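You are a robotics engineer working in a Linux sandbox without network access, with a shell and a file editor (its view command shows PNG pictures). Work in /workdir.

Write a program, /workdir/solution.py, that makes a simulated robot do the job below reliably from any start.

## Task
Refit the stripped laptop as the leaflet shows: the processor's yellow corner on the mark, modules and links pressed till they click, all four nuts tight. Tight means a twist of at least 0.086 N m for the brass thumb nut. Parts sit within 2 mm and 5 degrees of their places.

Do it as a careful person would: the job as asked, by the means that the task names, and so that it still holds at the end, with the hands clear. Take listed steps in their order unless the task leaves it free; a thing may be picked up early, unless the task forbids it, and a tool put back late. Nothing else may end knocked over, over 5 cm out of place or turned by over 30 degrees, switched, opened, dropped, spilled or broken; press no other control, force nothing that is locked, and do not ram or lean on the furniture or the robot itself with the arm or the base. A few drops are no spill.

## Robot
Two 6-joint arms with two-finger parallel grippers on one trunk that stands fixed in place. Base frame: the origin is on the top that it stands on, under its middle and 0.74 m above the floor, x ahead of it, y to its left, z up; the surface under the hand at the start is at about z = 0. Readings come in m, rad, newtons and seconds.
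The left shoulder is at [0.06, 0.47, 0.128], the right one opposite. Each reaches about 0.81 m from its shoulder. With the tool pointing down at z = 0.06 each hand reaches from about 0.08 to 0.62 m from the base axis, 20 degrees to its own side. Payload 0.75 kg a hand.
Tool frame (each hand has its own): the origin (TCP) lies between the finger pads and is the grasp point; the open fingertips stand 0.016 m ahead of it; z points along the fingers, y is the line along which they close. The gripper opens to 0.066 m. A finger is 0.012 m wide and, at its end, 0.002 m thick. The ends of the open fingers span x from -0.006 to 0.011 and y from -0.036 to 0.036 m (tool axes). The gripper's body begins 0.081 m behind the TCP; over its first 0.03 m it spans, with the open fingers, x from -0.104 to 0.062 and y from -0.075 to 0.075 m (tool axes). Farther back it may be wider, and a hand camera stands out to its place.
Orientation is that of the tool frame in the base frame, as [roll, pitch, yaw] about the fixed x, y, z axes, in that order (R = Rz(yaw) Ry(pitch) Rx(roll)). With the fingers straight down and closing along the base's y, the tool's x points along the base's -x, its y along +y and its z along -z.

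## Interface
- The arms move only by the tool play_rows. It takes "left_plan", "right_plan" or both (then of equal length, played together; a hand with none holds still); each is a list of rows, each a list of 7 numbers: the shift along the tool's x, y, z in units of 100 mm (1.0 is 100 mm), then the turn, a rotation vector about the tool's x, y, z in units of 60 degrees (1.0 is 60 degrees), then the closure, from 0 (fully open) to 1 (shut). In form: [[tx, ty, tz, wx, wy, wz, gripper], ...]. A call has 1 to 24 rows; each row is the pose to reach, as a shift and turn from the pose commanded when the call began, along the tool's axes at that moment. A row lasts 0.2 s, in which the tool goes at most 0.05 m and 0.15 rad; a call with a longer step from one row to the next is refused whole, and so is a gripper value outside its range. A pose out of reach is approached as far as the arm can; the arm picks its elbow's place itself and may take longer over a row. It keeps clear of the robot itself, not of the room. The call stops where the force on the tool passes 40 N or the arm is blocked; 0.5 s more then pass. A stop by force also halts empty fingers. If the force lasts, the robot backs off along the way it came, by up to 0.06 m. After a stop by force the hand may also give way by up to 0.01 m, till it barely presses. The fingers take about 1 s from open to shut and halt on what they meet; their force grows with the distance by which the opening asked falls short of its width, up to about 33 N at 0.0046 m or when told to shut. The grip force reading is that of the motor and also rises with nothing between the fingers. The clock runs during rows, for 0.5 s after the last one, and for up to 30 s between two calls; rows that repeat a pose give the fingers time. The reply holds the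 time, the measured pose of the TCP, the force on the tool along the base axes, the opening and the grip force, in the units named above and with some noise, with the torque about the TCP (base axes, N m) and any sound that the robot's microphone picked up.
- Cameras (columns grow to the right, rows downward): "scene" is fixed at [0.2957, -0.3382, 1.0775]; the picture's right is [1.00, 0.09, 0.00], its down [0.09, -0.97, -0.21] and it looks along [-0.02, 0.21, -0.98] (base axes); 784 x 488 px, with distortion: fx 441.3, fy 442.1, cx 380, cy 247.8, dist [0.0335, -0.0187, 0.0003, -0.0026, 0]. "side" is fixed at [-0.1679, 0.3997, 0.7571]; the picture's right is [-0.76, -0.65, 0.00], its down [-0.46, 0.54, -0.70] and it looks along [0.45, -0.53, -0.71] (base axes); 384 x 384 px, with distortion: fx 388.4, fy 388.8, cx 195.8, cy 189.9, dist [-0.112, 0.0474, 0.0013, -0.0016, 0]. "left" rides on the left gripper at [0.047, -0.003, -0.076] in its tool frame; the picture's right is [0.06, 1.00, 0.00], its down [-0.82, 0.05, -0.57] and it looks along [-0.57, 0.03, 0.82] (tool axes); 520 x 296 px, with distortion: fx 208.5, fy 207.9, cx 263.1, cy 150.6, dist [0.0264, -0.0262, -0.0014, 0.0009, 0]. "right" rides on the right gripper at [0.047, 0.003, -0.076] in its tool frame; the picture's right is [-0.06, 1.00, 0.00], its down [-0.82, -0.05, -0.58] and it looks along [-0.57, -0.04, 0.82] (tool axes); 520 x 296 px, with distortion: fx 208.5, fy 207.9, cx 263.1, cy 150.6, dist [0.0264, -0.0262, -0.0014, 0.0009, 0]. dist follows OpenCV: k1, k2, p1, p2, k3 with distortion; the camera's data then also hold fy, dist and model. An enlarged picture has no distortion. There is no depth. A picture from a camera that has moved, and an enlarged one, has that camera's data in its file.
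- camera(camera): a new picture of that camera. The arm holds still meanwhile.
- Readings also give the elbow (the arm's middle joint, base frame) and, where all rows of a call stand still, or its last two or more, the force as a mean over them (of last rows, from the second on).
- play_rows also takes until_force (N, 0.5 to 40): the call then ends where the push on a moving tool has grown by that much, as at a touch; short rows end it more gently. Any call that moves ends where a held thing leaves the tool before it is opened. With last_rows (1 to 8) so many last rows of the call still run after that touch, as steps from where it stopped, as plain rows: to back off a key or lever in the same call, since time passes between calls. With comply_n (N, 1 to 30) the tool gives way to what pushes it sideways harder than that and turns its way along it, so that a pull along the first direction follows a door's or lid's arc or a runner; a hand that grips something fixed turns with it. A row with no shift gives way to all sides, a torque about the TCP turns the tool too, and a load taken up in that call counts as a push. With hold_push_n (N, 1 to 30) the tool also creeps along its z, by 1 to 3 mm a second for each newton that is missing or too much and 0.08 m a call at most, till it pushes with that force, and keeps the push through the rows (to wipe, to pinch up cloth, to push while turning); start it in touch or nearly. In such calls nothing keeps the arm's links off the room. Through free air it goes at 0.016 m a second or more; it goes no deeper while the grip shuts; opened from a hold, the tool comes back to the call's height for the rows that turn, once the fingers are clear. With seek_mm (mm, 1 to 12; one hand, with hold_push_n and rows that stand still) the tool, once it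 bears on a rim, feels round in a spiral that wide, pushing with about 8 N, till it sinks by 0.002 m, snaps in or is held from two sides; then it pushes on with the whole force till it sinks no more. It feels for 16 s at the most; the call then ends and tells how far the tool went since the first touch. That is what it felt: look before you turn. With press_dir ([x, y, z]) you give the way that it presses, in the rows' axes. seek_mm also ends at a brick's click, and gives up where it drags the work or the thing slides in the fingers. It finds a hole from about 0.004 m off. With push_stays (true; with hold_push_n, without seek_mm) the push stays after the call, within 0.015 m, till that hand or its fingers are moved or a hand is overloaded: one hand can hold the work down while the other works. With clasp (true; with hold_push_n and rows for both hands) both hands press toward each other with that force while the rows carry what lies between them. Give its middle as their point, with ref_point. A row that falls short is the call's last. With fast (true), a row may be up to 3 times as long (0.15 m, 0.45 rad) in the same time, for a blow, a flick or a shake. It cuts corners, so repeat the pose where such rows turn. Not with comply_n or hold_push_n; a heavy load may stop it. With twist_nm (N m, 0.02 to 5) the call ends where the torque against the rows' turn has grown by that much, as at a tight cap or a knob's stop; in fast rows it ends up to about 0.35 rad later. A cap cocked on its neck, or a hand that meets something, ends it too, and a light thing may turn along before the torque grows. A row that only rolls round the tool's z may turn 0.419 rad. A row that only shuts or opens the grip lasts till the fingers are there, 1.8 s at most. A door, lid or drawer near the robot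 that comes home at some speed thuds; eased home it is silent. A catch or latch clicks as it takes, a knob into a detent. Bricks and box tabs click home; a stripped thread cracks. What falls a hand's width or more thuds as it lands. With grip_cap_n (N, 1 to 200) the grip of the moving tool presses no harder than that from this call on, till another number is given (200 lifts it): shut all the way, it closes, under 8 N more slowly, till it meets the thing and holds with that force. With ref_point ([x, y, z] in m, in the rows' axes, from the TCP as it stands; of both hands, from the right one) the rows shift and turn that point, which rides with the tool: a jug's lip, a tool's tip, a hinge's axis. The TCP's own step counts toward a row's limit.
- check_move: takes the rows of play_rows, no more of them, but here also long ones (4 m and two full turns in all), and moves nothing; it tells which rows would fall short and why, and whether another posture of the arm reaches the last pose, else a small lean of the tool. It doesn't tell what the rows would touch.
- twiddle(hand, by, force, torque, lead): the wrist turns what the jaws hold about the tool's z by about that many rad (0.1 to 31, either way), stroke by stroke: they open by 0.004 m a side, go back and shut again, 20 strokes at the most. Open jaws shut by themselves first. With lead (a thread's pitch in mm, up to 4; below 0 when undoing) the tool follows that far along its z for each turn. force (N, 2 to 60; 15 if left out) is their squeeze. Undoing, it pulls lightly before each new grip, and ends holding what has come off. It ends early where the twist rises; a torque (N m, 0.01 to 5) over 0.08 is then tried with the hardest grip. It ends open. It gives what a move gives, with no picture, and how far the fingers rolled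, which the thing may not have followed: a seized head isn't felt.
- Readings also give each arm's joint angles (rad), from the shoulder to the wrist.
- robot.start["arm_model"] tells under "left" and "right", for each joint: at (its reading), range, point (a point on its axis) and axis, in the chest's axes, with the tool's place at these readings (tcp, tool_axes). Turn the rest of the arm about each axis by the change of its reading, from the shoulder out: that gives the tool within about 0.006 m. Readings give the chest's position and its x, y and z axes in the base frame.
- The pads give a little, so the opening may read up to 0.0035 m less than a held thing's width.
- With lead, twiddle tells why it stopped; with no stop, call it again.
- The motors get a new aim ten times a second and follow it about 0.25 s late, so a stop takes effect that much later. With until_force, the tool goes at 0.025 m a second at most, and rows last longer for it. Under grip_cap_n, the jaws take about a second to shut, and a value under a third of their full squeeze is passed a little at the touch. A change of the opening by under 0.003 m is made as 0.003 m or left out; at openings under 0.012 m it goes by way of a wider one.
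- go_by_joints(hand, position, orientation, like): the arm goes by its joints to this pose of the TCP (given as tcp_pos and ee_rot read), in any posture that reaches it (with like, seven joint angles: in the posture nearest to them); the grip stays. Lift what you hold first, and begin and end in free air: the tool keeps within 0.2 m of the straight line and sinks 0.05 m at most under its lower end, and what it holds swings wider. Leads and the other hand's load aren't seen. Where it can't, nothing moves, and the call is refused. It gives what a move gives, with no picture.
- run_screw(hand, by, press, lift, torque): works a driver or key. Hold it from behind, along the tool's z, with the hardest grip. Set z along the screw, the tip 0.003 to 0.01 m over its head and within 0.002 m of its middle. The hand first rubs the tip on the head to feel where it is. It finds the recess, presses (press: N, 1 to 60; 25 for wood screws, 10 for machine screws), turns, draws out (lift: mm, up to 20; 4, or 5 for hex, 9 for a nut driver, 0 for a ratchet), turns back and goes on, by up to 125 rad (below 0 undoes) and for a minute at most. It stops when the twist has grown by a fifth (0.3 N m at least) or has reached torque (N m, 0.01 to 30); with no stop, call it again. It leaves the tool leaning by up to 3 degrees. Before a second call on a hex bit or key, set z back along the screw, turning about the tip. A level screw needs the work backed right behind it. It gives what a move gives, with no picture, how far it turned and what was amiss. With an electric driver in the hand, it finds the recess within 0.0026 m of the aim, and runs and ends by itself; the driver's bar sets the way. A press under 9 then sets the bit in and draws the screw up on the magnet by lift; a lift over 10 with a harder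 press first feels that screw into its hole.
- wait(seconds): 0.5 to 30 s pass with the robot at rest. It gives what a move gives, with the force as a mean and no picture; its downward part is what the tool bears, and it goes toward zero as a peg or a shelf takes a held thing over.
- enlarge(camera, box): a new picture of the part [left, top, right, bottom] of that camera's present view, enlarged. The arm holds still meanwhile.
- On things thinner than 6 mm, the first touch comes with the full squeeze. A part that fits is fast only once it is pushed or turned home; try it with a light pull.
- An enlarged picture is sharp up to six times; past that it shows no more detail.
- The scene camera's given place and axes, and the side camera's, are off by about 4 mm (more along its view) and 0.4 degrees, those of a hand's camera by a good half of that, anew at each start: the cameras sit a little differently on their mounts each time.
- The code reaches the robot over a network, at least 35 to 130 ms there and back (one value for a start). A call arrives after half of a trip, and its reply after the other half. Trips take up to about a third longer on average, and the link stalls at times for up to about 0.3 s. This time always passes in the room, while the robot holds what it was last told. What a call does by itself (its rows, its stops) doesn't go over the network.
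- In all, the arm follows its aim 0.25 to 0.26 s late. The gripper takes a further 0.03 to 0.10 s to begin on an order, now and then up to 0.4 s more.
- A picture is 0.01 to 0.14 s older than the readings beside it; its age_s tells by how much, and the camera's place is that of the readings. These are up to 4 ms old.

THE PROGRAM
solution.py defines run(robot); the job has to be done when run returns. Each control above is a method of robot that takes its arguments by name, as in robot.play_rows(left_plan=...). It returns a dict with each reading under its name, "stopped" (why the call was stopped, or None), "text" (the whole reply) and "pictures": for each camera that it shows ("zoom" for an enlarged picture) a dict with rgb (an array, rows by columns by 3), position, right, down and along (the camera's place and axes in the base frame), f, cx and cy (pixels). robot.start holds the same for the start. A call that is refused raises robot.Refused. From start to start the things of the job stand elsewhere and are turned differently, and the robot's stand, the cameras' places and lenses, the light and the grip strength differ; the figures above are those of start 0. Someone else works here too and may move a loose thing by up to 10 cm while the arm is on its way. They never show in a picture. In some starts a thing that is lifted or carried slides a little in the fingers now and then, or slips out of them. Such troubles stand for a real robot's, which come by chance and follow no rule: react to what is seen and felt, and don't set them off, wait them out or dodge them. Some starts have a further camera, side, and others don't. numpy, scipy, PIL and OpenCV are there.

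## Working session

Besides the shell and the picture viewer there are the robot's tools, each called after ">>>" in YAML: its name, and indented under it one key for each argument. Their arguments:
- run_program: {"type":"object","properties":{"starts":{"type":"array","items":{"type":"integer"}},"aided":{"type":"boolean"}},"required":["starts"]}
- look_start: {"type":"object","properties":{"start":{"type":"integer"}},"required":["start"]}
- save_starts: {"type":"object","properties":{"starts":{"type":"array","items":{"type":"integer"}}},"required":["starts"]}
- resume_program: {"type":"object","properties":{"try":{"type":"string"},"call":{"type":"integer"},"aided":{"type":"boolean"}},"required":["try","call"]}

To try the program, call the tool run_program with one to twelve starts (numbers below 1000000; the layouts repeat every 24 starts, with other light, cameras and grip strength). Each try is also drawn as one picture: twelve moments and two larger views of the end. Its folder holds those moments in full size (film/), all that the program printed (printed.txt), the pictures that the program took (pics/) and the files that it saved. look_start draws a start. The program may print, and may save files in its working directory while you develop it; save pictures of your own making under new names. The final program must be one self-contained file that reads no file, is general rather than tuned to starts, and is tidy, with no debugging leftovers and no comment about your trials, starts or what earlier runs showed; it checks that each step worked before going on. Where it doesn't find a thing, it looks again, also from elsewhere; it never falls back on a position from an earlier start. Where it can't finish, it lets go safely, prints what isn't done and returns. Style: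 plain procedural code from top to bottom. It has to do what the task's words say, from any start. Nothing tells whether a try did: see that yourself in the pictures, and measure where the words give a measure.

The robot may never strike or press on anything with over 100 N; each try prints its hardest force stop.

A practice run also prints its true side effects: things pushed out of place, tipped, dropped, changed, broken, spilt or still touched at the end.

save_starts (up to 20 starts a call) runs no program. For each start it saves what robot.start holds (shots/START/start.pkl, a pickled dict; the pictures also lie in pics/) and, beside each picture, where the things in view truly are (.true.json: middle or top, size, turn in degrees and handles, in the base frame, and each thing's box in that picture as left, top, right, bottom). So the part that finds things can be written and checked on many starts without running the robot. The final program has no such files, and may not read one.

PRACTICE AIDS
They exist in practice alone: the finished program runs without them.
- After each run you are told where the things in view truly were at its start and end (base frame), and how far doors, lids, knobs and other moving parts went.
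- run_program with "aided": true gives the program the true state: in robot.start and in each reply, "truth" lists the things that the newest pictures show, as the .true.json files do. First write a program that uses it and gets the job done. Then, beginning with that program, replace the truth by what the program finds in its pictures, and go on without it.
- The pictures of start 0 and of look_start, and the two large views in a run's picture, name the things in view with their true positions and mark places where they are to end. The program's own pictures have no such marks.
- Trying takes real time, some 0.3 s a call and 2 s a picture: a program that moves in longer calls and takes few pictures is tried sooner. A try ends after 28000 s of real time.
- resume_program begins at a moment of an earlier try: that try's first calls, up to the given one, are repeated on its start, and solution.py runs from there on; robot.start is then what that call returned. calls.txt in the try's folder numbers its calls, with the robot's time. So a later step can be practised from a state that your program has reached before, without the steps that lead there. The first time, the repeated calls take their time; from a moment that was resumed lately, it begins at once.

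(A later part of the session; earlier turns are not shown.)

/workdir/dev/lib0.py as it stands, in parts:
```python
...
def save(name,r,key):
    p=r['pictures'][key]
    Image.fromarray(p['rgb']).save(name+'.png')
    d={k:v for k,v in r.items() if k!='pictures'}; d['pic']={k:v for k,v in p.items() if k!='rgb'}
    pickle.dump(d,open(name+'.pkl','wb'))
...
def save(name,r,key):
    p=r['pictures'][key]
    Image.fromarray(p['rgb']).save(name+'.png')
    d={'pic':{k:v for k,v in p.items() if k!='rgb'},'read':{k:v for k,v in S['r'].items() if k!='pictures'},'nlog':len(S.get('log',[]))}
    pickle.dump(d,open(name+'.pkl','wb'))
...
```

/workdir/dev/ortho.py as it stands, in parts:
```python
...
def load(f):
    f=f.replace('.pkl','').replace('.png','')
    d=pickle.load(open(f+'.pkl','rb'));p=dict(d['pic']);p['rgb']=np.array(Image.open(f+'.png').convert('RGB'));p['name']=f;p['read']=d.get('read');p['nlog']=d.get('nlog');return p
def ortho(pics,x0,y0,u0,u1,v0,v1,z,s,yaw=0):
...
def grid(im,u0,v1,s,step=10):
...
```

```bash
cd /workdir && cat dev/lib0.py && cat dev/par.py && cat dev/val.json
```

```text
import numpy as np, pickle
from PIL import Image
from scipy.spatial.transform import Rotation as Rot
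np.set_printoptions(precision=4,suppress=True,linewidth=160)
S={}
def rd(r,h):
    return np.array(r[h+'_tcp_pos'],float),Rot.from_euler('xyz',r[h+'_ee_rot']).as_matrix()
def init(robot):
    S['r']=robot.start; S['robot']=robot
    for h in('left','right'):
        S[h]=list(rd(robot.start,h)); S[h+'g']=0.0
def down(yaw,pitch=0):
    # yaw: direction (deg) of the tool's -x in the base; pitch: lean of the fingers toward that direction
    return Rot.from_euler('z',yaw,degrees=True).as_matrix()@Rot.from_euler('y',-pitch,degrees=True).as_matrix()@np.diag([-1.,1,-1])
def move(h,p,R,g=None,step=0.04,hold=1,**kw):
    if g is None: g=S[h+'g']
    S[h+'g']=g
    p=np.array(p,float)
    p0,R0=S[h]
    d=R0.T@(p-p0); w=Rot.from_matrix(R0.T@R).as_rotvec()
    n=int(max(1,np.ceil(np.linalg.norm(d)/step),np.ceil(np.linalg.norm(w)/0.13)))
    if n+hold>24:
        move(h,(p0+p)/2,R0@Rot.from_rotvec(w/2).as_matrix(),g,step,0); return move(h,p,R,g,step,hold,**kw)
    rows=[[*(d*min(1,(i+1)/n)*10),*(w*min(1,(i+1)/n)/(np.pi/3)),g] for i in range(n+hold)]
    r=S['robot'].play_rows(**{h+'_plan':[[float(x) for x in q] for q in rows]},**kw)
    S['r']=r; S[h]=[p,R]
    pm,Rm=rd(r,h)
    print(h,'t',r['time'],'cmd',p,'err mm',(pm-p)*1000,'rot',np.degrees(Rot.from_matrix(Rm@R.T).as_rotvec()).round(2),'F',r[h+'_force'],'open',r[h+'_opening'],r['stopped'],list(r.get('pictures',{})))
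    return r
def save(name,r,key):
    p=r['pictures'][key]
    Image.fromarray(p['rgb']).save(name+'.png')
    d={k:v for k,v in r.items() if k!='pictures'}; d['pic']={k:v for k,v in p.items() if k!='rgb'}
    pickle.dump(d,open(name+'.pkl','wb'))
def cam(name,c):
    r=S['robot'].camera(camera=c); save(name,r,c); return r
def zoom(name,c,box):
    r=S['robot'].enlarge(camera=c,box=[int(b) for b in box]); save(name,r,'zoom'); return r
CAMT=np.array([0.047,0,-0.076])
def view(h,target,dist,yaw,tilt,up=20):
    # camera looks at the target from dist, 'tilt' deg off the vertical toward yaw; the target sits 'up' deg above the axis
    R=down(yaw,tilt+up-34.8)
    d=Rot.from_euler('z',yaw,degrees=True).apply([np.sin(np.radians(tilt)),0,-np.cos(np.radians(tilt))])
    c=np.array(target)-d*dist
    return move(h,c-R@CAMT,R)
def tiles(name,c,x0,y0,x1,y1,nx,ny,ov=8):
    for j in range(ny):
        for i in range(nx):
            a=x0+(x1-x0)*i/nx;b=y0+(y1-y0)*j/ny
            zoom(f'{name}_{j}{i}',c,[max(0,a-ov),max(0,b-ov),a+(x1-x0)/nx+ov,b+(y1-y0)/ny+ov])
def Rz(a): return Rot.from_euler('z',a).as_matrix()
def Ry(a): return Rot.from_euler('y',a).as_matrix()
SH={'left':np.array([0.06,0.47,0.1281]),'right':np.array([0.06,-0.47,0.1281])}
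L1=np.hypot(0.0595,0.3);A0=np.arctan2(0.0595,0.3)
def ik(h,p,R):
    W=p-0.1998*R[:,2]-SH[h];q1=np.arctan2(W[1],W[0]);r=np.hypot(W[0],W[1])
    c=(W@W-L1**2-0.09)/(0.6*L1)
    if abs(c)>1: return None
    g=np.arccos(c);q3=g+A0;q2=np.arctan2(r,W[2])-np.arctan2(0.3*np.sin(g),L1+0.3*c)-A0
    M=(Rz(q1)@Ry(q2+q3)).T@R
    return np.array([q1,q2,q3,np.arctan2(M[1,2],M[0,2]),np.arccos(M[2,2]),np.arctan2(M[2,1],-M[2,0])])
def fk(h,q):
    A=Rz(q[0])@Ry(q[1]);B=A@Ry(q[2]);R=B@Rz(q[3])@Ry(q[4])@Rz(q[5])
    return SH[h]+A@[0.0595,0,0.3]+B[:,2]*0.3+R[:,2]*0.1998,R
def okq(q):
    return q is not None and q[1]<1.15 and q[2]>0.5 and q[2]<2.9 and 0.3<q[4]<2.1 and abs(q[5])<2.9 and abs(q[3])<2
def viewpose(target,dist,yaw,tilt,up=20):
    R=down(yaw,tilt+up-34.8)
    d=Rot.from_euler('z',yaw,degrees=True).apply([np.sin(np.radians(tilt)),0,-np.cos(np.radians(tilt))])
    return np.array(target)-d*dist-R@CAMT,R
def jmove(h,q,g=None,hold=1,**kw):
    if g is None: g=S[h+'g']
    S[h+'g']=g
    p0,R0=S[h];q0=ik(h,p0,R0)
    n=1
    while True:
        P=[fk(h,q0+(q-q0)*i/n) for i in range(n+1)]
        if all(np.linalg.norm(a[0]-b[0])<0.045 and Rot.from_matrix(a[1].T@b[1]).magnitude()<0.14 for a,b in zip(P,P[1:])): break
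        n+=1
    P=P[1:]+[P[-1]]*hold
    while P:
        C,P=P[:24],P[24:]
        p0,R0=S[h]
        rows=[[float(x) for x in [*(R0.T@(p-p0)*10),*(Rot.from_matrix(R0.T@R).as_rotvec()/(np.pi/3)),g]] for p,R in C]
        r=S['robot'].play_rows(**{h+'_plan':rows},**kw);S['r']=r;S[h]=list(C[-1])
    qm=ik(h,*rd(r,h))
    S.setdefault('log',[]).append((h,q0,q,qm,{k:v for k,v in r.items() if k not in('pictures','truth')}))
    pickle.dump(S['log'],open('log.pkl','wb'))
    if qm is None or abs(qm-q).max()>0.06 or r["stopped"]: print("off",h,r["time"],r["stopped"],[k for k in r if "reach" in k])
    return r
def save(name,r,key):
    p=r['pictures'][key]
    Image.fromarray(p['rgb']).save(name+'.png')
    d={'pic':{k:v for k,v in p.items() if k!='rgb'},'read':{k:v for k,v in S['r'].items() if k!='pictures'},'nlog':len(S.get('log',[]))}
    pickle.dump(d,open(name+'.pkl','wb'))
def proj(c,X):
    d=np.array(X)-c['position'];return np.array([c['cx']+c['f']*(d@c['right'])/(d@c['along']),c['cy']+c['f']*(d@c['down'])/(d@c['along'])]).T
# parametric models for measuring
import sys;sys.path.insert(0,'/workdir/src')
from a_vision import *
import json,os
VAL=json.load(open('/workdir/dev/val.json')) if os.path.exists('/workdir/dev/val.json') else {}
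USED=[]
def P(n,x):
    if n not in USED: USED.append(n)
    return VAL.setdefault(n,float(x))
FLOOR=(115,116,124);PAD=(62,64,70);PCB=(38,82,62);WHITE=(195,190,186);BLACK=(28,28,32);RIM=(55,56,60);RED=(175,48,48);YELLOW=(200,165,40);GOLD=(170,130,60,1);STEEL=(165,165,175,1);CHIP=(85,85,88)
def guides(u,v,w,d,z0,z1):
    out=[];a,b=P('g_len',4),P('g_th',2)
    for su in(-1,1):
        for sv in(-1,1):
            o=np.array([(-a,0),(0,0),(0,-a),(b,-a),(b,b),(-a,b)])*[su,sv]+[u+su*w/2,v+sv*d/2]
            out.append((o if su*sv>0 else o[::-1],z0,z1,BLACK))
    return out
def laptop():
    zf=16.0;zp=P('zp',14);zs=P('zs',18);zr=P('zr',18);zg=P('zg',20)
    W,D=P('W',332),P('D',228);t=P('rim',3)
    o=box(0,0,W,D,P('Rc',10));i=box(0,0,W-2*t,D-2*t,P('Ri',7))
    M=[(box(0,0,W-2*t,D-2*t,P('Ri',7)),zf,zf,FLOOR),(np.r_[o,o[:1],i[:1],i[::-1]],P('zfoot',8),zr,RIM)]
    for s in(-1,1):
        M+=[(disc(s*120,P('fan_v',68.4),P('fan_r',27)),zf+.1,zf+.1,PAD),(box(s*P('spk_u',139),P('spk_v',-75),P('spk_w',34),P('spk_d',58),3),zf+.1,zf+.1,PAD)]
        M+=[(disc(s*P('hs_u',33.5),P('hs_v',49),P('hs_r',4)),zp,P('hs_z',19),STEEL),(disc(s*P('bs_u',102.8),P('bs_v',-69),P('bs_r',4)),zf,P('bs_z',20),STEEL)]
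        for n,u in(('a',55),('b',67)): M.append((box(s*P('ch_u'+n,u),P('ch_v',45.5),P('ch_w',8),P('ch_w',8),1),zp,P('ch_z',17),CHIP))
    a,b,c,d,e,f,g,h=P('p_u1',85),P('p_v1',111),P('p_v2',32),P('p_u2',97),P('p_v3',-30),P('p_u3',-11.5),P('p_v4',-37.4),P('p_u4',-162)
    M.append(([(a,b),(-a,b),(-a,c),(h,c),(h,g),(f,g),(f,e),(d,e),(d,c),(a,c)],zf,zp,PCB))
    for n,u,v,w,dd,z0 in[('cpu',0,64.3,38.4,38.4,zp),('m1',-40.6,12.6,69,30.6,zp),('m2',40.6,12.6,69,30.6,zp),('d1',-120.2,16.4,79,22.6,zp),('d2',-120.2,-22,79,22.6,zp),('rad',122,-30,30.6,22.6,zf)]:
        u,v,w,dd,z=P(n+'_u',u),P(n+'_v',v),P(n+'_w',w),P(n+'_d',dd),P(n+'_z',18)
        M.append((box(u,v,w,dd),z0,z,WHITE));M+=guides(u,v,w,dd,z0,z+P('g_up',2))
    M.append((box(P('red_u',0),P('red_v',-22),P('red_w',22.6),P('red_d',12.6)),zp,P('red_z',18),RED))
    M.append((box(P('yel_u',90.4),P('yel_v',11.6),P('yel_w',12.4),P('yel_d',14.6)),zp,P('yel_z',18),YELLOW))
    for s in(-1,1):
        M.append((box(P('red_u',0)+s*(P('red_w',0)+1.6)/2,P('red_v',0),1.6,P('red_d',0)),zp,P('red_z',0)+P('lg_up',2),BLACK))
        M.append((box(P('yel_u',0),P('yel_v',0)+s*(P('yel_d',0)+1.6)/2,P('yel_w',0),1.6),zp,P('yel_z',0)+P('lg_up',2),BLACK))
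    return M
def overlay(view,model,T,covers=(),sc=2):
    im=cv2.resize(view['rgb'].clip(0,255).astype('u1'),None,fx=sc,fy=sc,interpolation=cv2.INTER_CUBIC)
    m=edge_matches(view,model,T,covers,3)
    if m is None: return im
    off,w,_=edge_terms(m,T,0.8)
    for p,ww,w0 in zip(m['spot'],w,m['weight']):
        cv2.circle(im,tuple(int(x) for x in ((p+.5)*sc-.5)*16),16,(0,255,0) if ww>0.4*w0 else (255,0,255),-1,cv2.LINE_AA,4)
    return im
DARK=(58,60,62);BRASS=(170,130,50,1);ANY=(110,110,110,1);LABEL=(205,205,205);GREEN=(38,90,62)
def ear(u,v,r,rh,z0,z1,c): return [(disc(u,v,r),z0,z1,c),(disc(u,v,rh),z1+.01,z1+.01,ANY)]
def fan():
    r=P('F_r',28);t=P('F_t',31);M=[(np.r_[[(r,t),(-r,t)],disc(0,0,r,None,180,360)],0,12,(125,125,135,1))]
    M+=[(disc(0,0,P('F_ri',20)),12.01,12.01,(25,25,27))]
    for s in(-1,1): M+=ear(s*P('F_eu',27),P('F_ev',-22),P('F_er',5.2),P('F_eh',2),0,P('F_ez',3),(42,42,45))
    return M
def speaker(s=1,c=(190,60,52)):
    M=[(box(0,0,P('S_w',34),P('S_d',58),P('S_c',3)),0,P('S_z',11.5),DARK)];z=P('S_z',0)
    M+=[(box(0,P('S_bv',26.5),P('S_bw',26.5),P('S_bd',2.8)),z+.02,z+.02,c),(disc(0,P('S_v',-11.3),P('S_r1',14.6)),z+.02,z+.02,(85,87,82)),(disc(0,P('S_v',0),P('S_r2',11.5)),z+.04,z+.04,(35,35,38,1)),(disc(0,P('S_ov',16),P('S_oa',12.5),P('S_ob',8.7)),z+.02,z+.02,(35,35,38,1))]
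    for n,u,v in(('a',8,33.5),('b',-21.5,-25)): M+=ear(s*P('S_u'+n,u),P('S_v'+n,v),P('S_er',4.7),P('S_eh',2),0,P('S_ez',3),c)
    return M
def bspeaker(): return speaker(-1,(50,115,180))
def port():
    z=P('O_z',3);M=[(box(0,0,P('O_w',58),P('O_d',34),1.5),0,z,(85,48,135)),(box(P('O_yu',-23.5),0,P('O_yw',9.5),P('O_yd',14)),z,P('O_yz',5.6),YELLOW)]
    for s in(-1,1): M.append((box(P('O_su',19.5),s*P('O_sv',9),P('O_sw',19),P('O_sd',14)),z,P('O_sz',10),(135,135,145,1)))
    for n,u,v in(('a',14,21),('b',-18,-21)): M+=ear(P('O_u'+n,u),P('O_v'+n,v),P('O_er',5),P('O_eh',2),0,P('O_ez',3),BRASS)
    return M
def cpu():
    w=P('C_w',37.5);z=P('C_z',1.5);l=P('C_l',30);t=P('C_t',5)
    a,b=P('C_a',-18),P('C_b',7.5);c,d=P('C_c',-14),P('C_d',7)
    return [(box(0,0,w,w),0,z,GREEN),(box(0,0,l,l,2.5),z,t,(135,135,145,1)),([(a,a),(a+b,a),(a,a+b)],z+.02,z+.02,YELLOW),([(c,c),(c+d,c),(c,c+d)],t+.02,t+.02,YELLOW)]
def memory():
    z=P('M_z',1.5);t=P('M_t',5);B=(42,80,150)
    return [(box(0,0,P('M_w',68),P('M_d',30)),0,z,B),(box(0,P('M_gv',12.8),P('M_gw',63),P('M_gd',3.4)),z+.02,z+.02,(130,120,110,1)),(box(0,P('M_sv',-2),P('M_sw',66),P('M_sd',24),.5),z,t,B),(box(0,P('M_lv',-2),P('M_lw',46),P('M_ld',11)),t+.02,t+.02,LABEL)]
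def drive():
    z=P('D_z',1.5);t=P('D_t',8);O=(160,92,35)
    return [(box(0,0,P('D_w',78),P('D_d',22)),0,z,(38,38,40)),(box(P('D_gu',36.5),0,P('D_gw',3.4),P('D_gd',19)),z+.02,z+.02,(130,105,55,1)),(box(P('D_su',-2.5),0,P('D_sw',70),P('D_sd',22)),z,t,O),(box(P('D_lu',-2.5),0,P('D_lw',44),P('D_ld',7.4)),P('D_lz',8.05),P('D_lz',0),LABEL)]
def radio():
    z=P('R_z',1.5);t=P('R_t',5)
    return [(box(0,0,P('R_w',30),P('R_d',22)),0,z,GREEN),(box(P('R_gu',12.8),0,P('R_gw',3.4),P('R_gd',19)),z+.02,z+.02,(130,120,70,1)),(box(P('R_su',-2.5),0,P('R_sw',24),P('R_sd',21),1.2),z,t,LABEL),(box(P('R_qu',-2.5),P('R_qv',-3.7),P('R_q',8),P('R_q',8)),t+.02,t+.02,(100,100,100))]
def sink():
    CU=(135,72,38);z=P('H_z',3);v=P('H_bv',5);M=[(box(0,0,P('H_w',44),P('H_w',44),3),0,z,CU),(box(0,v,P('H_bw',44),P('H_bd',19),2),z,P('H_bz',14),(40,41,44))]
    a,b,top,w=P('H_a',33),P('H_b',105),P('H_pv',42),P('H_pw',8.4)
    u=np.r_[22,np.linspace(a,b,13),P('H_e',146)];t=np.clip((u-a)/(b-a),0,1);c=v+(top-v)*t*t*(3-2*t);sl=(top-v)*6*t*(1-t)/(b-a);n=np.c_[-sl,1+0*sl]/np.hypot(sl,1)[:,None]*w/2;C=np.c_[u,c]
    o=np.r_[C-n,(C+n)[::-1]]
    for s in(-1,1):
        M.append((o if s>0 else (o*[-1,1])[::-1],P('H_pz0',3.5),P('H_pz',7),CU))
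        M.append((box(s*25,P('H_ev',-16),6,P('H_ad',8)),P('H_ez',2)-1.9,P('H_ez',2)-.01,STEEL))
        M+=ear(s*P('H_eu',33),P('H_ev',-16),P('H_er',6.4),P('H_eh',2.4),P('H_ez',2)-1.9,P('H_ez',2),STEEL)
    return M
def battery():
    t=P('B_t',13);M=[(box(0,0,P('B_w',188),P('B_d',54),P('B_c',2)),0,t,(52,52,55)),(box(0,0,P('B_lw',158),P('B_ld',44)),t+.02,t+.02,(175,175,172)),(box(0,P('B_rv',31.5),P('B_rw',22),P('B_rd',9)),0,P('B_rz',5.6),RED)]
    for s in(-1,1):
        M+=ear(s*P('B_eu',101),0,P('B_er',6.5),P('B_eh',2.5),P('B_ez',12)-2.4,P('B_ez',12),(52,52,55))
    return M
def letter_o(u,v,r,w,z,ink,c): return [(disc(u,v,r),z+.02,z+.02,ink),(disc(u,v,r-w),z+.04,z+.04,c)]
def rlink(): return [(box(0,0,P('L_w',22),P('L_d',25),P('L_c',1.5)),0,8,RED)]+letter_o(0,P('L_o',-4.4),P('L_or',1.85),P('L_ow',.7),8,(225,215,215),RED)
def ylink(): return [(box(0,0,P('Y_w',28),P('Y_d',14),P('Y_c',1.5)),0,8,YELLOW)]+letter_o(P('Y_o',-4.4),0,P('Y_or',2.25),P('Y_ow',.85),8,(60,55,35),YELLOW)
def nut(): return [(disc(0,0,P('N_r',7.4)),0,P('N_z',9),(190,150,50,1)),(disc(0,0,P('N_h',2.3)),P('N_z',9)+.02,P('N_z',9)+.02,(50,45,35))]
PARTS={'blower fan':fan,'blue marked speaker':bspeaker,'red marked speaker':speaker,'processor':cpu,'copper heat sink':sink,'purple port board':port,'flat battery':battery,'memory module':memory,'solid state drive':drive,'radio card':radio,'yellow link':ylink,'red link':rlink,'brass thumb nut':nut}
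{"zp": 18.62778229305319, "zs": 23.0, "zr": 20.913945090652746, "zg": 25.0, "W": 329.8623817363563, "D": 227.86029325807007, "rim": 2.9006673056844585, "Rc": 8.4353656801587, "Ri": 5.858164215431515, "zfoot": 16.06409531017284, "fan_v": 66.00782673233519, "fan_r": 26.942791661613605, "spk_u": 138.0069118769154, "spk_v": -76.01348692419985, "spk_w": 34.010937512361686, "spk_d": 57.9712210155558, "hs_u": 33.01366431460959, "hs_v": 46.020837424822425, "hs_r": 4.007933684041475, "hs_z": 25.428807474713103, "bs_u": 101.00624871732305, "bs_v": -70.03640722460085, "bs_r": 3.9783809183164385, "bs_z": 25.565111235694967, "ch_ua": 53.99766355415869, "ch_v": 43.91016429335481, "ch_w": 7.749966831396718, "ch_z": 21.541614700273836, "ch_ub": 65.99062438904618, "p_u1": 84.01534434760754, "p_v1": 109.2804501383683, "p_v2": 30.028588333356655, "p_u2": 96.045939795056, "p_v3": -31.051002863800036, "p_u3": -11.948860377958749, "p_v4": -38.029472130626935, "p_u4": -161.1047053330556, "cpu_u": 0.0, "cpu_v": 61.95050549734334, "cpu_w": 37.553528214838, "cpu_d": 37.62665903702956, "cpu_z": 21.607759006414284, "g_up": 1.981675681753917, "g_len": 3.9669421487603307, "g_th": 1.9834710743801653, "m1_u": -40.03315320954112, "m1_v": 10.941730163842816, "m1_w": 68.0392037075418, "m1_d": 30.034375083691327, "m1_z": 21.68715085126453, "m2_u": 40.00583183836128, "m2_v": 10.960615276964475, "m2_w": 68.04841211639383, "m2_d": 30.060937015988, "m2_z": 21.633193086969126, "d1_u": -118.98449342532186, "d1_v": 14.971690249565679, "d1_w": 78.0603391388173, "d1_d": 22.032617816600983, "d1_z": 21.636583211733747, "d2_u": -118.98761083845565, "d2_v": -23.041835607854146, "d2_w": 78.06769828099013, "d2_d": 22.019858968384213, "d2_z": 21.64748755070516, "rad_u": 120.22149281079261, "rad_v": -31.20333065144165, "rad_w":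 30.654602690996743, "rad_d": 22.079657293175444, "rad_z": 21.875732147996537, "red_u": -0.029689431415476204, "red_v": -23.07450074422915, "red_w": 21.989943846774157, "red_d": 12.045646793429203, "red_z": 21.7094081150577, "yel_u": 88.98868879761756, "yel_v": 11.124206277734093, "yel_w": 12.04348591415939, "yel_d": 16.63678933233552, "yel_z": 21.67606385182838, "lg_up": 1.054850822336397, "F_r": 27.9804800708228, "F_t": 31.00260941016635, "F_ri": 19.91514131834078, "F_eu": 26.941905522360617, "F_ev": -21.932178569784767, "F_er": 4.996699789321126, "F_eh": 1.9667905764495608, "F_ez": 3.070971519126018, "S_w": 33.63855428506144, "S_d": 57.38687762646016, "S_c": 2.5525555232217467, "S_z": 12.316854643665918, "S_bv": 26.507420955398167, "S_bw": 26.037813374966344, "S_bd": 2.7412511384299774, "S_v": -11.190178185757683, "S_r1": 14.549407184089956, "S_r2": 11.522154340703182, "S_ov": 15.923861144793465, "S_oa": 12.483440429383242, "S_ob": 8.77295224172343, "S_ua": 8.004848968575116, "S_va": 32.89685995280098, "S_er": 4.580811104724057, "S_eh": 1.9959511034020567, "S_ez": 3.4692886639096217, "S_ub": -21.036338675013322, "S_vb": -24.077784566343272, "C_w": 37.72884343319495, "C_z": 0.7401589074640904, "C_l": 29.929361271780525, "C_t": 3.7527163664882703, "C_a": -18.40377603043707, "C_b": 7.545623199419173, "C_c": -14.03886448019556, "C_d": 7.255748972563407, "H_z": 2.9827824155437996, "H_bv": 4.013370838853828, "H_w": 44.333823921124925, "H_bw": 44.10442918426456, "H_bd": 19.69817657114358, "H_bz": 9.35618567879729, "H_a": 31.89621556860658, "H_b": 99.55650520934564, "H_pv": 42.341751215171136, "H_pw": 9.126370807206115, "H_e": 146.83518911259318, "H_pz0": 3.037971253670488, "H_pz": 6.597709314897491, "H_ev": -16.071888219423887, "H_ad": 8.135625589907105, "H_ez": 3.1184447830747386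, "H_eu": 33.224195385047004, "H_er": 6.557664109057605, "H_eh": 2.3993565902503384, "O_z": 2.5461404387451987, "O_w": 58.13690738634123, "O_d": 34.06718020965543, "O_yu": -24.017717060690817, "O_yw": 9.019784765144738, "O_yd": 14.061270900143207, "O_yz": 5.305103903332906, "O_su": 18.95804939599819, "O_sv": 9.009582128859318, "O_sw": 19.75436548386001, "O_sd": 14.421840902949302, "O_sz": 9.779000141258418, "O_ua": 12.998763830648667, "O_va": 21.006069851316738, "O_er": 4.836222547169735, "O_eh": 1.9742094155328955, "O_ez": 2.579031585823652, "O_ub": -19.010398988150335, "O_vb": -21.00380354528455, "B_t": 13.11920144139605, "B_w": 186.74198811603623, "B_d": 51.43831500983129, "B_c": 1.2890074990392961, "B_lw": 154.49903280324824, "B_ld": 40.04627757134206, "B_rv": 31.772570509248368, "B_rw": 21.918517548529636, "B_rd": 9.97972656996974, "B_rz": 6.065390332493763, "B_eu": 100.32096259814206, "B_er": 6.558392975328444, "B_eh": 2.3280620111154082, "B_ez": 12.869992305063242, "M_z": -1.0431359209786035, "M_t": 2.9321185539063004, "M_w": 68.1551378947375, "M_d": 30.146019722108875, "M_gv": 13.060763156850609, "M_gw": 63.13105597165858, "M_gd": 3.3924792560605255, "M_sv": -2.280462691247671, "M_sw": 65.59082701453359, "M_sd": 24.869423974954024, "M_lv": -1.966023067709517, "M_lw": 46.12753423570644, "M_ld": 11.108418417161214, "D_z": 0.026078469499668317, "D_t": 6.804848056026509, "D_w": 78.1497936901579, "D_d": 22.09947458307935, "D_gu": 37.00169881255589, "D_gw": 3.290583413285264, "D_gd": 18.8022010717524, "D_su": -3.032819457517678, "D_sw": 69.24778379877091, "D_sd": 22.09573597947733, "D_lu": -2.9898542955515577, "D_lw": 44.17743891370967, "D_ld": 7.098411875165994, "D_lz": 6.801749070799844, "R_z": 1.2232946896600037, "R_t": 4.881101568399077, "R_w": 29.895998626700635,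 "R_d": 22.032222913837025, "R_gu": 12.964675200602793, "R_gw": 3.4648686843315897, "R_gd": 18.704041370582907, "R_su": -2.215001159323975, "R_sw": 23.862044093015214, "R_sd": 20.882019592765594, "R_qu": -2.260418304536677, "R_qv": -3.939675462017576, "R_q": 7.903052473314007, "Y_w": 27.625190359994424, "Y_d": 13.661814093338247, "Y_c": 1.3598920295295096, "Y_o": -4.234721455507183, "Y_or": 2.1928366529087104, "Y_ow": 0.8231070578193008, "L_w": 21.753726937325663, "L_d": 24.788931315985273, "L_c": 1.3535698841695114, "L_o": -4.1884109318656275, "L_or": 1.7826206995380989, "L_ow": 0.8255373152719296, "N_r": 7.582142371731615, "N_z": 8.517782650718972, "N_h": 2.329352929410983}
```

View /workdir/start0/pics/000_scene.png

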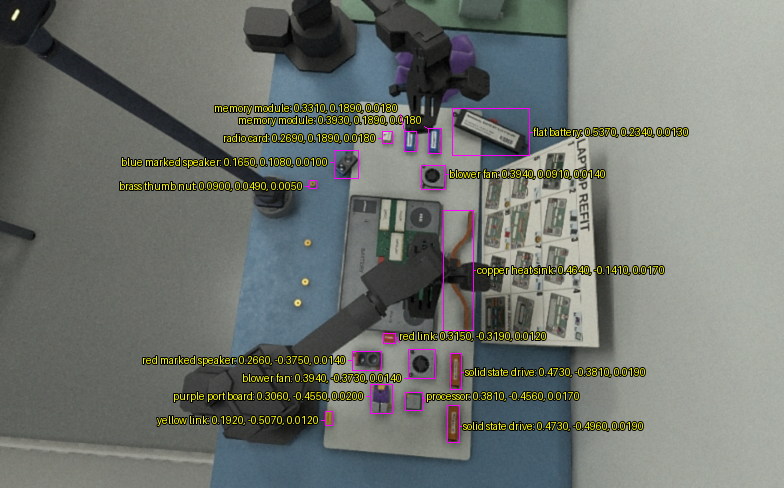

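```bash
cd /workdir && cat dev/ba.py dev/ortho.py dev/mont.py dev/t6.py dev/t7.py dev/e1.py; ls runs/007_start14 runs/009_start14; ls runs/008_start2 | head -50; cat shots/0/pics/*scene.true.json | head -c 3000
```

```text
from par import *
from ortho import *
import par
def layout(prisms,spacing):
    # fixed sampling: (prism id in given order, side, fraction, is_foot), same order as shape()
    order=sorted(range(len(prisms)),key=lambda k:prisms[k][2]);out=[]
    for k in order:
        o,foot,top,_=prisms[k];o=np.asarray(o,float);ring=np.r_[o,o[:1]]
        run=np.r_[0,np.cumsum(np.linalg.norm(np.diff(ring,axis=0),axis=1))];n=max(6,round(run[-1]/spacing))
        al=(np.arange(n)+.5)*run[-1]/n;side=np.searchsorted(run,al)-1;fr=(al-run[side])/(run[side+1]-run[side])
        for f in [0]+[1]*int(top-foot>2.5): out.append((k,side,fr,f))
    return out
def pts(prisms,lay):
    out=[]
    for k,side,fr,f in lay:
        o,foot,top,_=prisms[k];o=np.asarray(o,float);ring=np.r_[o,o[:1]]
        out.append(np.c_[ring[side]+(ring[side+1]-ring[side])*fr[:,None],np.full(len(fr),foot if f else top)])
    return np.vstack(out)*MM
def ba(builder,groups,spacing,reach,fixed=(),sig=3.0,spread=1.0,show=False,tight={}):
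    # groups: dicts with views, T, doubt, prior, covers
    par.USED.clear();pr=builder();names=[n for n in par.USED if n not in fixed]
    m=shape(pr,spacing);lay=layout(pr,spacing);X0=pts(pr,lay);assert abs(X0-m['points']).max()<1e-9
    D=[]
    for n in names:
        VAL[n]+=0.01;D.append((pts(builder(),lay)-X0)/0.01);VAL[n]-=0.01
    D=np.array(D);n=len(names)
    ms=[[x for x in (edge_matches(v,m,g['T'],g.get('covers',()),reach) for v in g['views']) if x] for g in groups]
    th=np.zeros(n);S=np.array([tight.get(k,sig) for k in names])**-2.
    for sp in np.geomspace(max(spread,reach*0.6),spread,5):
        X=X0+np.einsum('n,nmi->mi',th,D);A=np.diag(S);b=-th*S;keep=[];rs=[]
        for g,mm in zip(groups,ms):
            C=np.diag(np.array(g['doubt'])**-2.);c=C@gap(g['T'],g['prior']);B=np.zeros((n,6))
            for x in mm:
                x['points']=X[x['index']];off,w,J=edge_terms(x,g['T'],sp);w=w/sp**2*min(1,300/len(w))
                Jt=np.einsum('mi,nmi->mn',J[:,:3],D[:,x['index']])
                A+=Jt.T@(Jt*w[:,None]);b+=Jt.T@(off*w);B+=Jt.T@(J*w[:,None]);C+=J.T@(J*w[:,None]);c+=J.T@(off*w);rs.append((off[w>0.2*w.max()]))
            Ci=np.linalg.inv(C);A-=B@Ci@B.T;b-=B@Ci@c;keep.append((Ci,B,c))
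        d=np.linalg.solve(A,b);th+=d
        for g,(Ci,B,c) in zip(groups,keep):
            e=Ci@(c-B.T@d);g['T']=g['T']@pose(e[:3],e[3:])
    for k,t in zip(names,th): VAL[k]+=t
    sd=np.sqrt(np.diag(np.linalg.inv(A)))
    print('rms',np.sqrt(np.mean(np.concatenate(rs)**2)).round(3),'max change',abs(th).max().round(2))
    if show: print(' '.join(f'{k}={VAL[k]:.2f}'+('?' if s>0.25 else '') for k,s in zip(names,sd)))
def store(): json.dump(VAL,open('/workdir/dev/val.json','w'))
def multi(views,m,T0,doubt,covers=(),span=0.016,step=0.008,search=0.008):
    best=None
    for a in np.arange(-span,span+1e-6,step):
        for b in np.arange(-span,span+1e-6,step):
            r=fit(views,m,T0@pose([a,b,0]),doubt,search,covers)
            if best is None or r[1]>best[1]: best=r
    return best
import pickle,glob,numpy as np,cv2
from PIL import Image
def load(f):
    f=f.replace('.pkl','').replace('.png','')
    d=pickle.load(open(f+'.pkl','rb'));p=dict(d['pic']);p['rgb']=np.array(Image.open(f+'.png').convert('RGB'));p['name']=f;p['read']=d.get('read');p['nlog']=d.get('nlog');return p
def ortho(pics,x0,y0,u0,u1,v0,v1,z,s,yaw=0):
    U,V=np.meshgrid(np.arange(u0,u1,1/s),np.arange(v1,v0,-1/s))
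    c,sn=np.cos(np.radians(yaw)),np.sin(np.radians(yaw))
    U,V=c*U-sn*V,sn*U+c*V
    X=np.stack([x0+V/1e3,y0-U/1e3,np.full_like(U,z/1e3)],-1)
    out=np.zeros(U.shape+(3,),np.uint8);best=np.zeros(U.shape)
    for p in pics:
        d=X-p['position'];w=d@p['along'];a=p['cx']+p['f']*(d@p['right'])/w;b=p['cy']+p['f']*(d@p['down'])/w
        H,W=p['rgb'].shape[:2];sc=np.minimum(np.minimum(a,W-1-a),np.minimum(b,H-1-b))
        im=cv2.remap(p['rgb'],a.astype('f4'),b.astype('f4'),cv2.INTER_CUBIC);m=sc>best;out[m]=im[m];best[m]=sc[m]
    return out
def grid(im,u0,v1,s,step=10):
    im=im.copy();H,W=im.shape[:2];o=im.copy()
    for u in range(int(np.ceil(u0/step))*step,int(u0+W/s)+1,step):
        x=int(round((u-u0)*s));cv2.line(o,(x,0),(x,H),(255,0,255),1)
        if step*s>35 or u%(2*step)==0: cv2.putText(im,str(u),(x+1,10),0,0.36,(255,255,0),1);cv2.putText(o,str(u),(x+1,10),0,0.36,(255,255,0),1)
    for v in range(int(np.ceil((v1-H/s)/step))*step,int(v1)+1,step):
        y=int(round((v1-v)*s));cv2.line(o,(0,y),(W,y),(255,0,255),1)
        cv2.putText(im,str(v),(0,y-2),0,0.36,(255,255,0),1);cv2.putText(o,str(v),(0,y-2),0,0.36,(255,255,0),1)
    return cv2.addWeighted(im,0.75,o,0.25,0)
import sys
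from PIL import Image
# mont.py out ncol scale rot files...
out,nc,sc,rot=sys.argv[1],int(sys.argv[2]),float(sys.argv[3]),int(sys.argv[4])
ims=[Image.open(f).convert('RGB').rotate(rot,expand=True) for f in sys.argv[5:]]
w=int(max(i.width for i in ims)*sc);h=int(max(i.height for i in ims)*sc)
W=Image.new('RGB',(w*nc,h*((len(ims)+nc-1)//nc)))
for k,i in enumerate(ims): W.paste(i.resize((int(i.width*sc),int(i.height*sc)),Image.LANCZOS),(k%nc*w,k//nc*h))
W.save(out)
from ba import *
from scipy.optimize import least_squares
def tool(p,h): return pose(p['read'][h+'_tcp_pos'],Rotation.from_euler('xyz',p['read'][h+'_ee_rot']).as_matrix())
for h in('left','right'):
    obs={}
    for g in(0,0.3,0.6,0.9):
        p=load(f'/workdir/runs/009_start14/{h}_t{g}');v=as_view(p);C=inverse(tool(p,h))@v['pose'];op=p['read'][h+'_opening']
        gray=cv2.resize(v['rgb'].mean(2),None,fx=4,fy=4,interpolation=cv2.INTER_CUBIC)
        m=(cv2.GaussianBlur(gray,(0,0),2)<np.percentile(gray,95)*0.58).astype('u1')
        cs=sorted(cv2.findContours(m,cv2.RETR_EXTERNAL,cv2.CHAIN_APPROX_NONE)[0],key=cv2.contourArea)[-2:]
        for c in cs:
            s=1 if c[:,0,0].mean()>1040 else -1
            a=(cv2.approxPolyDP(c,3,True)[:,0]+.5)/4-.5
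            a=a[(a[:,0]>3)&(a[:,0]<515)&(a[:,1]<290)]
            if g in(0.3,):print(h,s,a.round(1).tolist())
            A=a[a[:,1]<a[:,1].min()+5];A=A[np.argmin(A[:,0]*s)];B=a[a[:,1]>A[1]+25]
            obs.setdefault((s,'A'),[]).append((v,C,op,A))
            if len(B): obs.setdefault((s,'B'),[]).append((v,C,op,B[np.argmin(B[:,1])]))
    for (s,n),L in obs.items():
        f=lambda x:np.concatenate([pixels(v,carry(inverse(C),x+[0,s*op/2,0]))-a for v,C,op,a in L])
        r=least_squares(f,[0,0,0.016],loss='soft_l1');print(h,s,n,(r.x*1e3).round(2),r.fun.round(1))
    print((C[:3,3]*1e3).round(2))
from ba import *
from scipy.optimize import least_squares
def tool(p,h): return pose(p['read'][h+'_tcp_pos'],Rotation.from_euler('xyz',p['read'][h+'_ee_rot']).as_matrix())
h='left';off=np.array([-0.7,-0.75,1.8])*1e-3;obs=[]
for g in(0,0.3,0.6,0.9):
    p=load(f'/workdir/runs/009_start14/{h}_t{g}');v=as_view(p);C=inverse(tool(p,h))@v['pose'];C[:3,3]-=off;op=p['read'][h+'_opening']
    gray=cv2.resize(v['rgb'].mean(2),None,fx=4,fy=4,interpolation=cv2.INTER_CUBIC)
    m=(cv2.GaussianBlur(gray,(0,0),2)<85).astype('u1')
    for c in sorted(cv2.findContours(m,cv2.RETR_EXTERNAL,cv2.CHAIN_APPROX_NONE)[0],key=cv2.contourArea)[-2:]:
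        s=1 if c[:,0,0].mean()>1040 else -1;a=(c[::3,0]+.5)/4-.5;a=a[(a[:,0]>3)&(a[:,0]<515)&(a[:,1]<290)]
        obs.append((v,C,op,s,a))
def poly(x): return np.array([[x[0],x[1],-4],[x[2],x[3],16],[x[4],x[5],x[6]],[x[7],x[8],x[9]],[x[10],x[11],-24]])*1e-3
def f(x):
    out=[]
    for v,C,op,s,a in obs:
        Q=pixels(v,carry(inverse(C),(poly(x)+[0,op/2,0])*[1,s,1]));d=[]
        for p,q in zip(Q,Q[1:]):
            t=np.clip((a-p)@(q-p)/((q-p)@(q-p)),0,1);d.append(np.linalg.norm(a-p-t[:,None]*(q-p),axis=1))
        out.append(np.min(d,0))
    return np.concatenate(out)
x=[15,12,7.5,1.5,7.5,0,16,-2.5,0,16,-18,0]
for fs in(8,3,1,.3): r=least_squares(f,x,loss='cauchy',f_scale=fs);x=r.x
print((poly(x)*1e3).round(2),np.median(r.fun),np.mean(r.fun<0.6))
ims=[]
H=np.array([[-3,0,16.5],[8,0,16.5],[8,2,16.5],[-3,2,16.5],[-22,0,-35],[22,0,-35],[23,24,-22],[27,27,-36],[-22,24,-35],[30,0,-60],[30,27,-60],[-22,0,-60]])*1e-3
for g in(0,0.6,0.9):
    p=load(f'/workdir/runs/009_start14/{h}_f{g}');v=as_view(p);C=inverse(tool(p,h))@v['pose'];C[:3,3]-=off;op=p['read'][h+'_opening'];im=p['rgb'].copy()
    for s in(-1,1):
        Q=pixels(v,carry(inverse(C),(H+[0,op/2,0])*[1,s,1]));cv2.polylines(im,[cv2.convexHull(Q.astype('i4'))],True,(255,0,0))
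    ims.append(im)
Image.fromarray(np.hstack(ims)).save('/tmp/a.png')
def run(robot):
    init(robot)
    for h,sg in(('left',-1),('right',1)):
        q=ik(h,np.array([0.4,-0.5*sg,0.3]),down(0,45))
        for g in (0,0.3,0.6,0.9,1.0):
            r=jmove(h,q,g,hold=6);print(g,r[h+'_opening'],r[h+'_finger_force'],end='; ')
            zoom(f'{h}_f{g}',h,[0,0,520,296]);zoom(f'{h}_t{g}',h,[163,60,363,174])
    jmove('left',ik('left',np.array([0.32,0.05,0.2]),down(-90)),0.5)
    for k,(yaw,tilt) in enumerate(((90,75),(45,75),(135,80))):
        p,R=viewpose([0.32,0.05,0.215],0.19,yaw,tilt,15)
        jmove('right',ik('right',p,R),0.0);zoom(f'side{k}','right',[143,20,383,156])
    jmove('right',ik('right',np.array([0.3,-0.2,0.2]),down(90)))
    jmove('left',ik('left',np.array([0.32,0.05,0.2]),down(0)),0.5)
    p,R=viewpose([0.32,0.05,0.215],0.19,90,75,15)
    jmove('right',ik('right',p,R),0.0);zoom(f'side3','right',[143,20,383,156]);zoom(f'side4','right',[0,0,520,296])
    jmove('right',ik('right',np.array([0.3,-0.3,0.25]),down(0)))
    jmove('left',ik('left',np.array([0.3,0.3,0.25]),down(0)),0)
    k=0
    for h,t,d,yaw,tilt in[('right',[.464,-.041,.017],.15,20,50),('right',[.464,-.041,.017],.15,70,55),('right',[.464,-.041,.017],.2,45,30),('right',[.48,-.13,.017],.16,80,60),('right',[.464,-.041,.017],.24,10,45),('right',[.48,-.13,.017],.16,0,45),
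                          ('left',[.474,.259,.015],.2,0,15),('left',[.474,.259,.015],.2,-60,45),('left',[.474,.259,.015],.2,-130,40),('left',[.474,.259,.015],.2,30,45)]:
        q=ik(h,*viewpose(t,d,yaw,tilt,15))
        if okq(q): jmove(h,q);zoom(f'x{k}',h,[163,35,363,149] if d<.2 else [113,0,413,170])
        else: print('skip',k)
        k+=1
        if k==6: jmove('right',ik('right',np.array([0.3,-0.3,0.25]),down(0)))
runs/007_start14:
bat-90_0.pkl
bat-90_0.png
bat-90_0w.pkl
bat-90_0w.png
bat-90_45.pkl
bat-90_45.png
bat-90_45w.pkl
bat-90_45w.png
bat0_0.pkl
bat0_0.png
bat0_0w.pkl
bat0_0w.png
bat0_45.pkl
bat0_45.png
bat0_45w.pkl
bat0_45w.png
calls.txt
cpu0_0.pkl
cpu0_0.png
cpu0_0w.pkl
cpu0_0w.png
cpu0_45.pkl
cpu0_45.png
cpu0_45w.pkl
cpu0_45w.png
fan0_0.pkl
fan0_0.png
fan0_0w.pkl
fan0_0w.png
fan0_45.pkl
fan0_45.png
fan0_45w.pkl
fan0_45w.png
film
film.png
mem-80_0.pkl
mem-80_0.png
mem-80_0w.pkl
mem-80_0w.png
mem-80_45.pkl
mem-80_45.png
mem-80_45w.pkl
mem-80_45w.png
mem0_0.pkl
mem0_0.png
mem0_0w.pkl
mem0_0w.png
mem0_45.pkl
mem0_45.png
mem0_45w.pkl
mem0_45w.png
nut-60_0.pkl
nut-60_0.png
nut-60_0w.pkl
nut-60_0w.png
nut-60_45.pkl
nut-60_45.png
nut-60_45w.pkl
nut-60_45w.png
pics
port0_0.pkl
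port0_0.png
port0_0w.pkl
port0_0w.png
port0_45.pkl
port0_45.png
port0_45w.pkl
port0_45w.png
port80_0.pkl
port80_0.png
port80_0w.pkl
port80_0w.png
port80_45.pkl
port80_45.png
port80_45w.pkl
port80_45w.png
printed.txt
rad0_0.pkl
rad0_0.png
rad0_0w.pkl
rad0_0w.png
rad0_45.pkl
rad0_45.png
rad0_45w.pkl
rad0_45w.png
rl0_0.pkl
rl0_0.png
rl0_0w.pkl
rl0_0w.png
rl0_45.pkl
rl0_45.png
rl0_45w.pkl
rl0_45w.png
sink20_0.pkl
sink20_0.png
sink20_0w.pkl
sink20_0w.png
sink20_45.pkl
sink20_45.png
sink20_45w.pkl
sink20_45w.png
sink80_0.pkl
sink80_0.png
sink80_0w.pkl
sink80_0w.png
sink80_45.pkl
sink80_45.png
sink80_45w.pkl
sink80_45w.png
solution.py
spk0_0.pkl
spk0_0.png
spk0_0w.pkl
spk0_0w.png
spk0_45.pkl
spk0_45.png
spk0_45w.pkl
spk0_45w.png
spk80_0.pkl
spk80_0.png
spk80_0w.pkl
spk80_0w.png
spk80_45.pkl
spk80_45.png
spk80_45w.pkl
spk80_45w.png
ssd0_0.pkl
ssd0_0.png
ssd0_0w.pkl
ssd0_0w.png
ssd0_45.pkl
ssd0_45.png
ssd0_45w.pkl
ssd0_45w.png
ssd70_0.pkl
ssd70_0.png
ssd70_0w.pkl
ssd70_0w.png
ssd70_45.pkl
ssd70_45.png
ssd70_45w.pkl
ssd70_45w.png
yl0_0.pkl
yl0_0.png
yl0_0w.pkl
yl0_0w.png
yl0_45.pkl
yl0_45.png
yl0_45w.pkl
yl0_45w.png

runs/009_start14:
calls.txt
film
film.png
left_f0.3.pkl
left_f0.3.png
left_f0.6.pkl
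left_f0.6.png
left_f0.9.pkl
left_f0.9.png
left_f0.pkl
left_f0.png
left_f1.0.pkl
left_f1.0.png
left_t0.3.pkl
left_t0.3.png
left_t0.6.pkl
left_t0.6.png
left_t0.9.pkl
left_t0.9.png
left_t0.pkl
left_t0.png
left_t1.0.pkl
left_t1.0.png
log.pkl
pics
printed.txt
right_f0.3.pkl
right_f0.3.png
right_f0.6.pkl
right_f0.6.png
right_f0.9.pkl
right_f0.9.png
right_f0.pkl
right_f0.png
right_f1.0.pkl
right_f1.0.png
right_t0.3.pkl
right_t0.3.png
right_t0.6.pkl
right_t0.6.png
right_t0.9.pkl
right_t0.9.png
right_t0.pkl
right_t0.png
right_t1.0.pkl
right_t1.0.png
side0.pkl
side0.png
side1.pkl
side1.png
side2.pkl
side2.png
side3.pkl
side3.png
side4.pkl
side4.png
solution.py
x0.pkl
x0.png
x1.pkl
x1.png
x2.pkl
x2.png
x3.pkl
x3.png
x4.pkl
x4.png
x5.pkl
x5.png
x6.pkl
x6.png
x7.pkl
x7.png
x8.pkl
x8.png
x9.pkl
x9.png
calls.txt
film
film.png
left00.pkl
left00.png
left00w.pkl
left00w.png
left01.pkl
left01.png
left01w.pkl
left01w.png
left02.pkl
left02.png
left02w.pkl
left02w.png
left03.pkl
left03.png
left03w.pkl
left03w.png
left04.pkl
left04.png
left04w.pkl
left04w.png
left05.pkl
left05.png
left05w.pkl
left05w.png
left06.pkl
left06.png
left06w.pkl
left06w.png
left07.pkl
left07.png
left07w.pkl
left07w.png
left08.pkl
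left08.png
left08w.pkl
left08w.png
left09.pkl
left09.png
left09w.pkl
left09w.png
left10.pkl
left10.png
left10w.pkl
left10w.png
left11.pkl
left11.png
left11w.pkl
{"time_s": 0.0, "things": [{"name": "blower fan", "centre": [0.394, 0.091, 0.014], "size": [0.064, 0.059, 0.012], "yaw": -90.0, "tilt": 0, "foot_top_z": [0.008, 0.02], "box": [421, 165, 445, 189]}, {"name": "blue marked speaker", "centre": [0.165, 0.108, 0.01], "size": [0.043, 0.067, 0.012], "yaw": 143.0, "tilt": 10, "foot_top_z": [-0.002, 0.023], "box": [334, 150, 358, 178]}, {"name": "blower fan", "centre": [0.394, -0.373, 0.014], "size": [0.064, 0.059, 0.012], "yaw": -90.0, "tilt": 0, "foot_top_z": [0.008, 0.02], "box": [408, 349, 435, 378]}, {"name": "red marked speaker", "centre": [0.266, -0.375, 0.014], "size": [0.043, 0.067, 0.012], "yaw": 93.0, "tilt": 0, "foot_top_z": [0.008, 0.02], "box": [352, 351, 381, 370]}, {"name": "processor", "centre": [0.381, -0.456, 0.017], "size": [0.038, 0.038, 0.005], "yaw": -90.0, "tilt": 0, "foot_top_z": [0.015, 0.02], "box": [405, 392, 422, 410]}, {"name": "copper heat sink", "centre": [0.464, -0.141, 0.017], "size": [0.292, 0.069, 0.019], "yaw": -90.0, "tilt": 0, "foot_top_z": [0.008, 0.027], "box": [443, 210, 473, 330]}, {"name": "purple port board", "centre": [0.306, -0.455, 0.02], "size": [0.058, 0.052, 0.01], "yaw": -90.0, "tilt": 0, "foot_top_z": [0.015, 0.025], "box": [370, 384, 392, 413]}, {"name": "flat battery", "centre": [0.537, 0.234, 0.013], "size": [0.215, 0.063, 0.013], "yaw": -19.0, "tilt": 4, "foot_top_z": [-0.001, 0.027], "box": [452, 108, 529, 155]}, {"name": "memory module", "centre": [0.393, 0.189, 0.018], "size": [0.068, 0.03, 0.005], "yaw": -90.0, "tilt": 0, "foot_top_z": [0.015, 0.02], "box": [428, 128, 441, 153]}, {"name": "solid state drive", "centre":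 [0.473, -0.381, 0.019], "size": [0.078, 0.022, 0.008], "yaw": -90.0, "tilt": 0, "foot_top_z": [0.015, 0.023], "box": [450, 353, 461, 389]}, {"name": "memory module", "centre": [0.331, 0.189, 0.018], "size": [0.068, 0.03, 0.005], "yaw": -90.0, "tilt": 0, "foot_top_z": [0.015, 0.02], "box": [404, 131, 416, 151]}, {"name": "solid state drive", "centre": [0.473, -0.496, 0.019], "size": [0.078, 0.022, 0.008], "yaw": -90.0, "tilt": 0, "foot_top_z": [0.015, 0.023], "box": [447, 405, 459, 442]}, {"name": "radio card", "centre": [0.269, 0.189, 0.018], "size": [0.03, 0.022, 0.005], "yaw": -90.0, "tilt": 0, "foot_top_z": [0.015, 0.02], "box": [382, 131, 392, 143]}, {"name": "yellow link", "centre": [0.192, -0.507, 0.012], "size": [0.028, 0.014, 0.008], "yaw": -85.0, "tilt": 0, "foot_top_z": [0.008, 0.016], "box": [325, 411, 332, 425]}, {"name": "red link", "centre": [0.315, -0.319, 0.012], "size": [0.022, 0.025, 0.008], "yaw": -92.0, "tilt": 0, "foot_top_z": [0.008, 0.016], "box": [383, 333, 395, 343]}, {"name": "brass thumb nut", "centre": [0.09, 0.049, 0.005], "size": [0.015, 0.015, 0.009], "yaw": 67.0, "tilt": 0, "foot_top_z": [0.0, 0.009], "box": [309, 180, 316, 188]}]}
```

```bash
cd /workdir && python3 dev/mont.py /tmp/a.png 3 1 180 runs/009_start14/x[0-9].png runs/009_start14/side0.png runs/009_start14/side3.png && python3 -c "
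import sys;sys.path.insert(0,'dev')
from ortho import *
import glob
ps=[load(f) for f in sorted(glob.glob('runs/008_start2/sc*.pkl'))]
im=ortho(ps,0.305,-0.041,-180,180,-130,130,20,3.5)
Image.fromarray(grid(im,-180,130,3.5,20)).save('/tmp/b.png')
"
```

```text
(no output)
```

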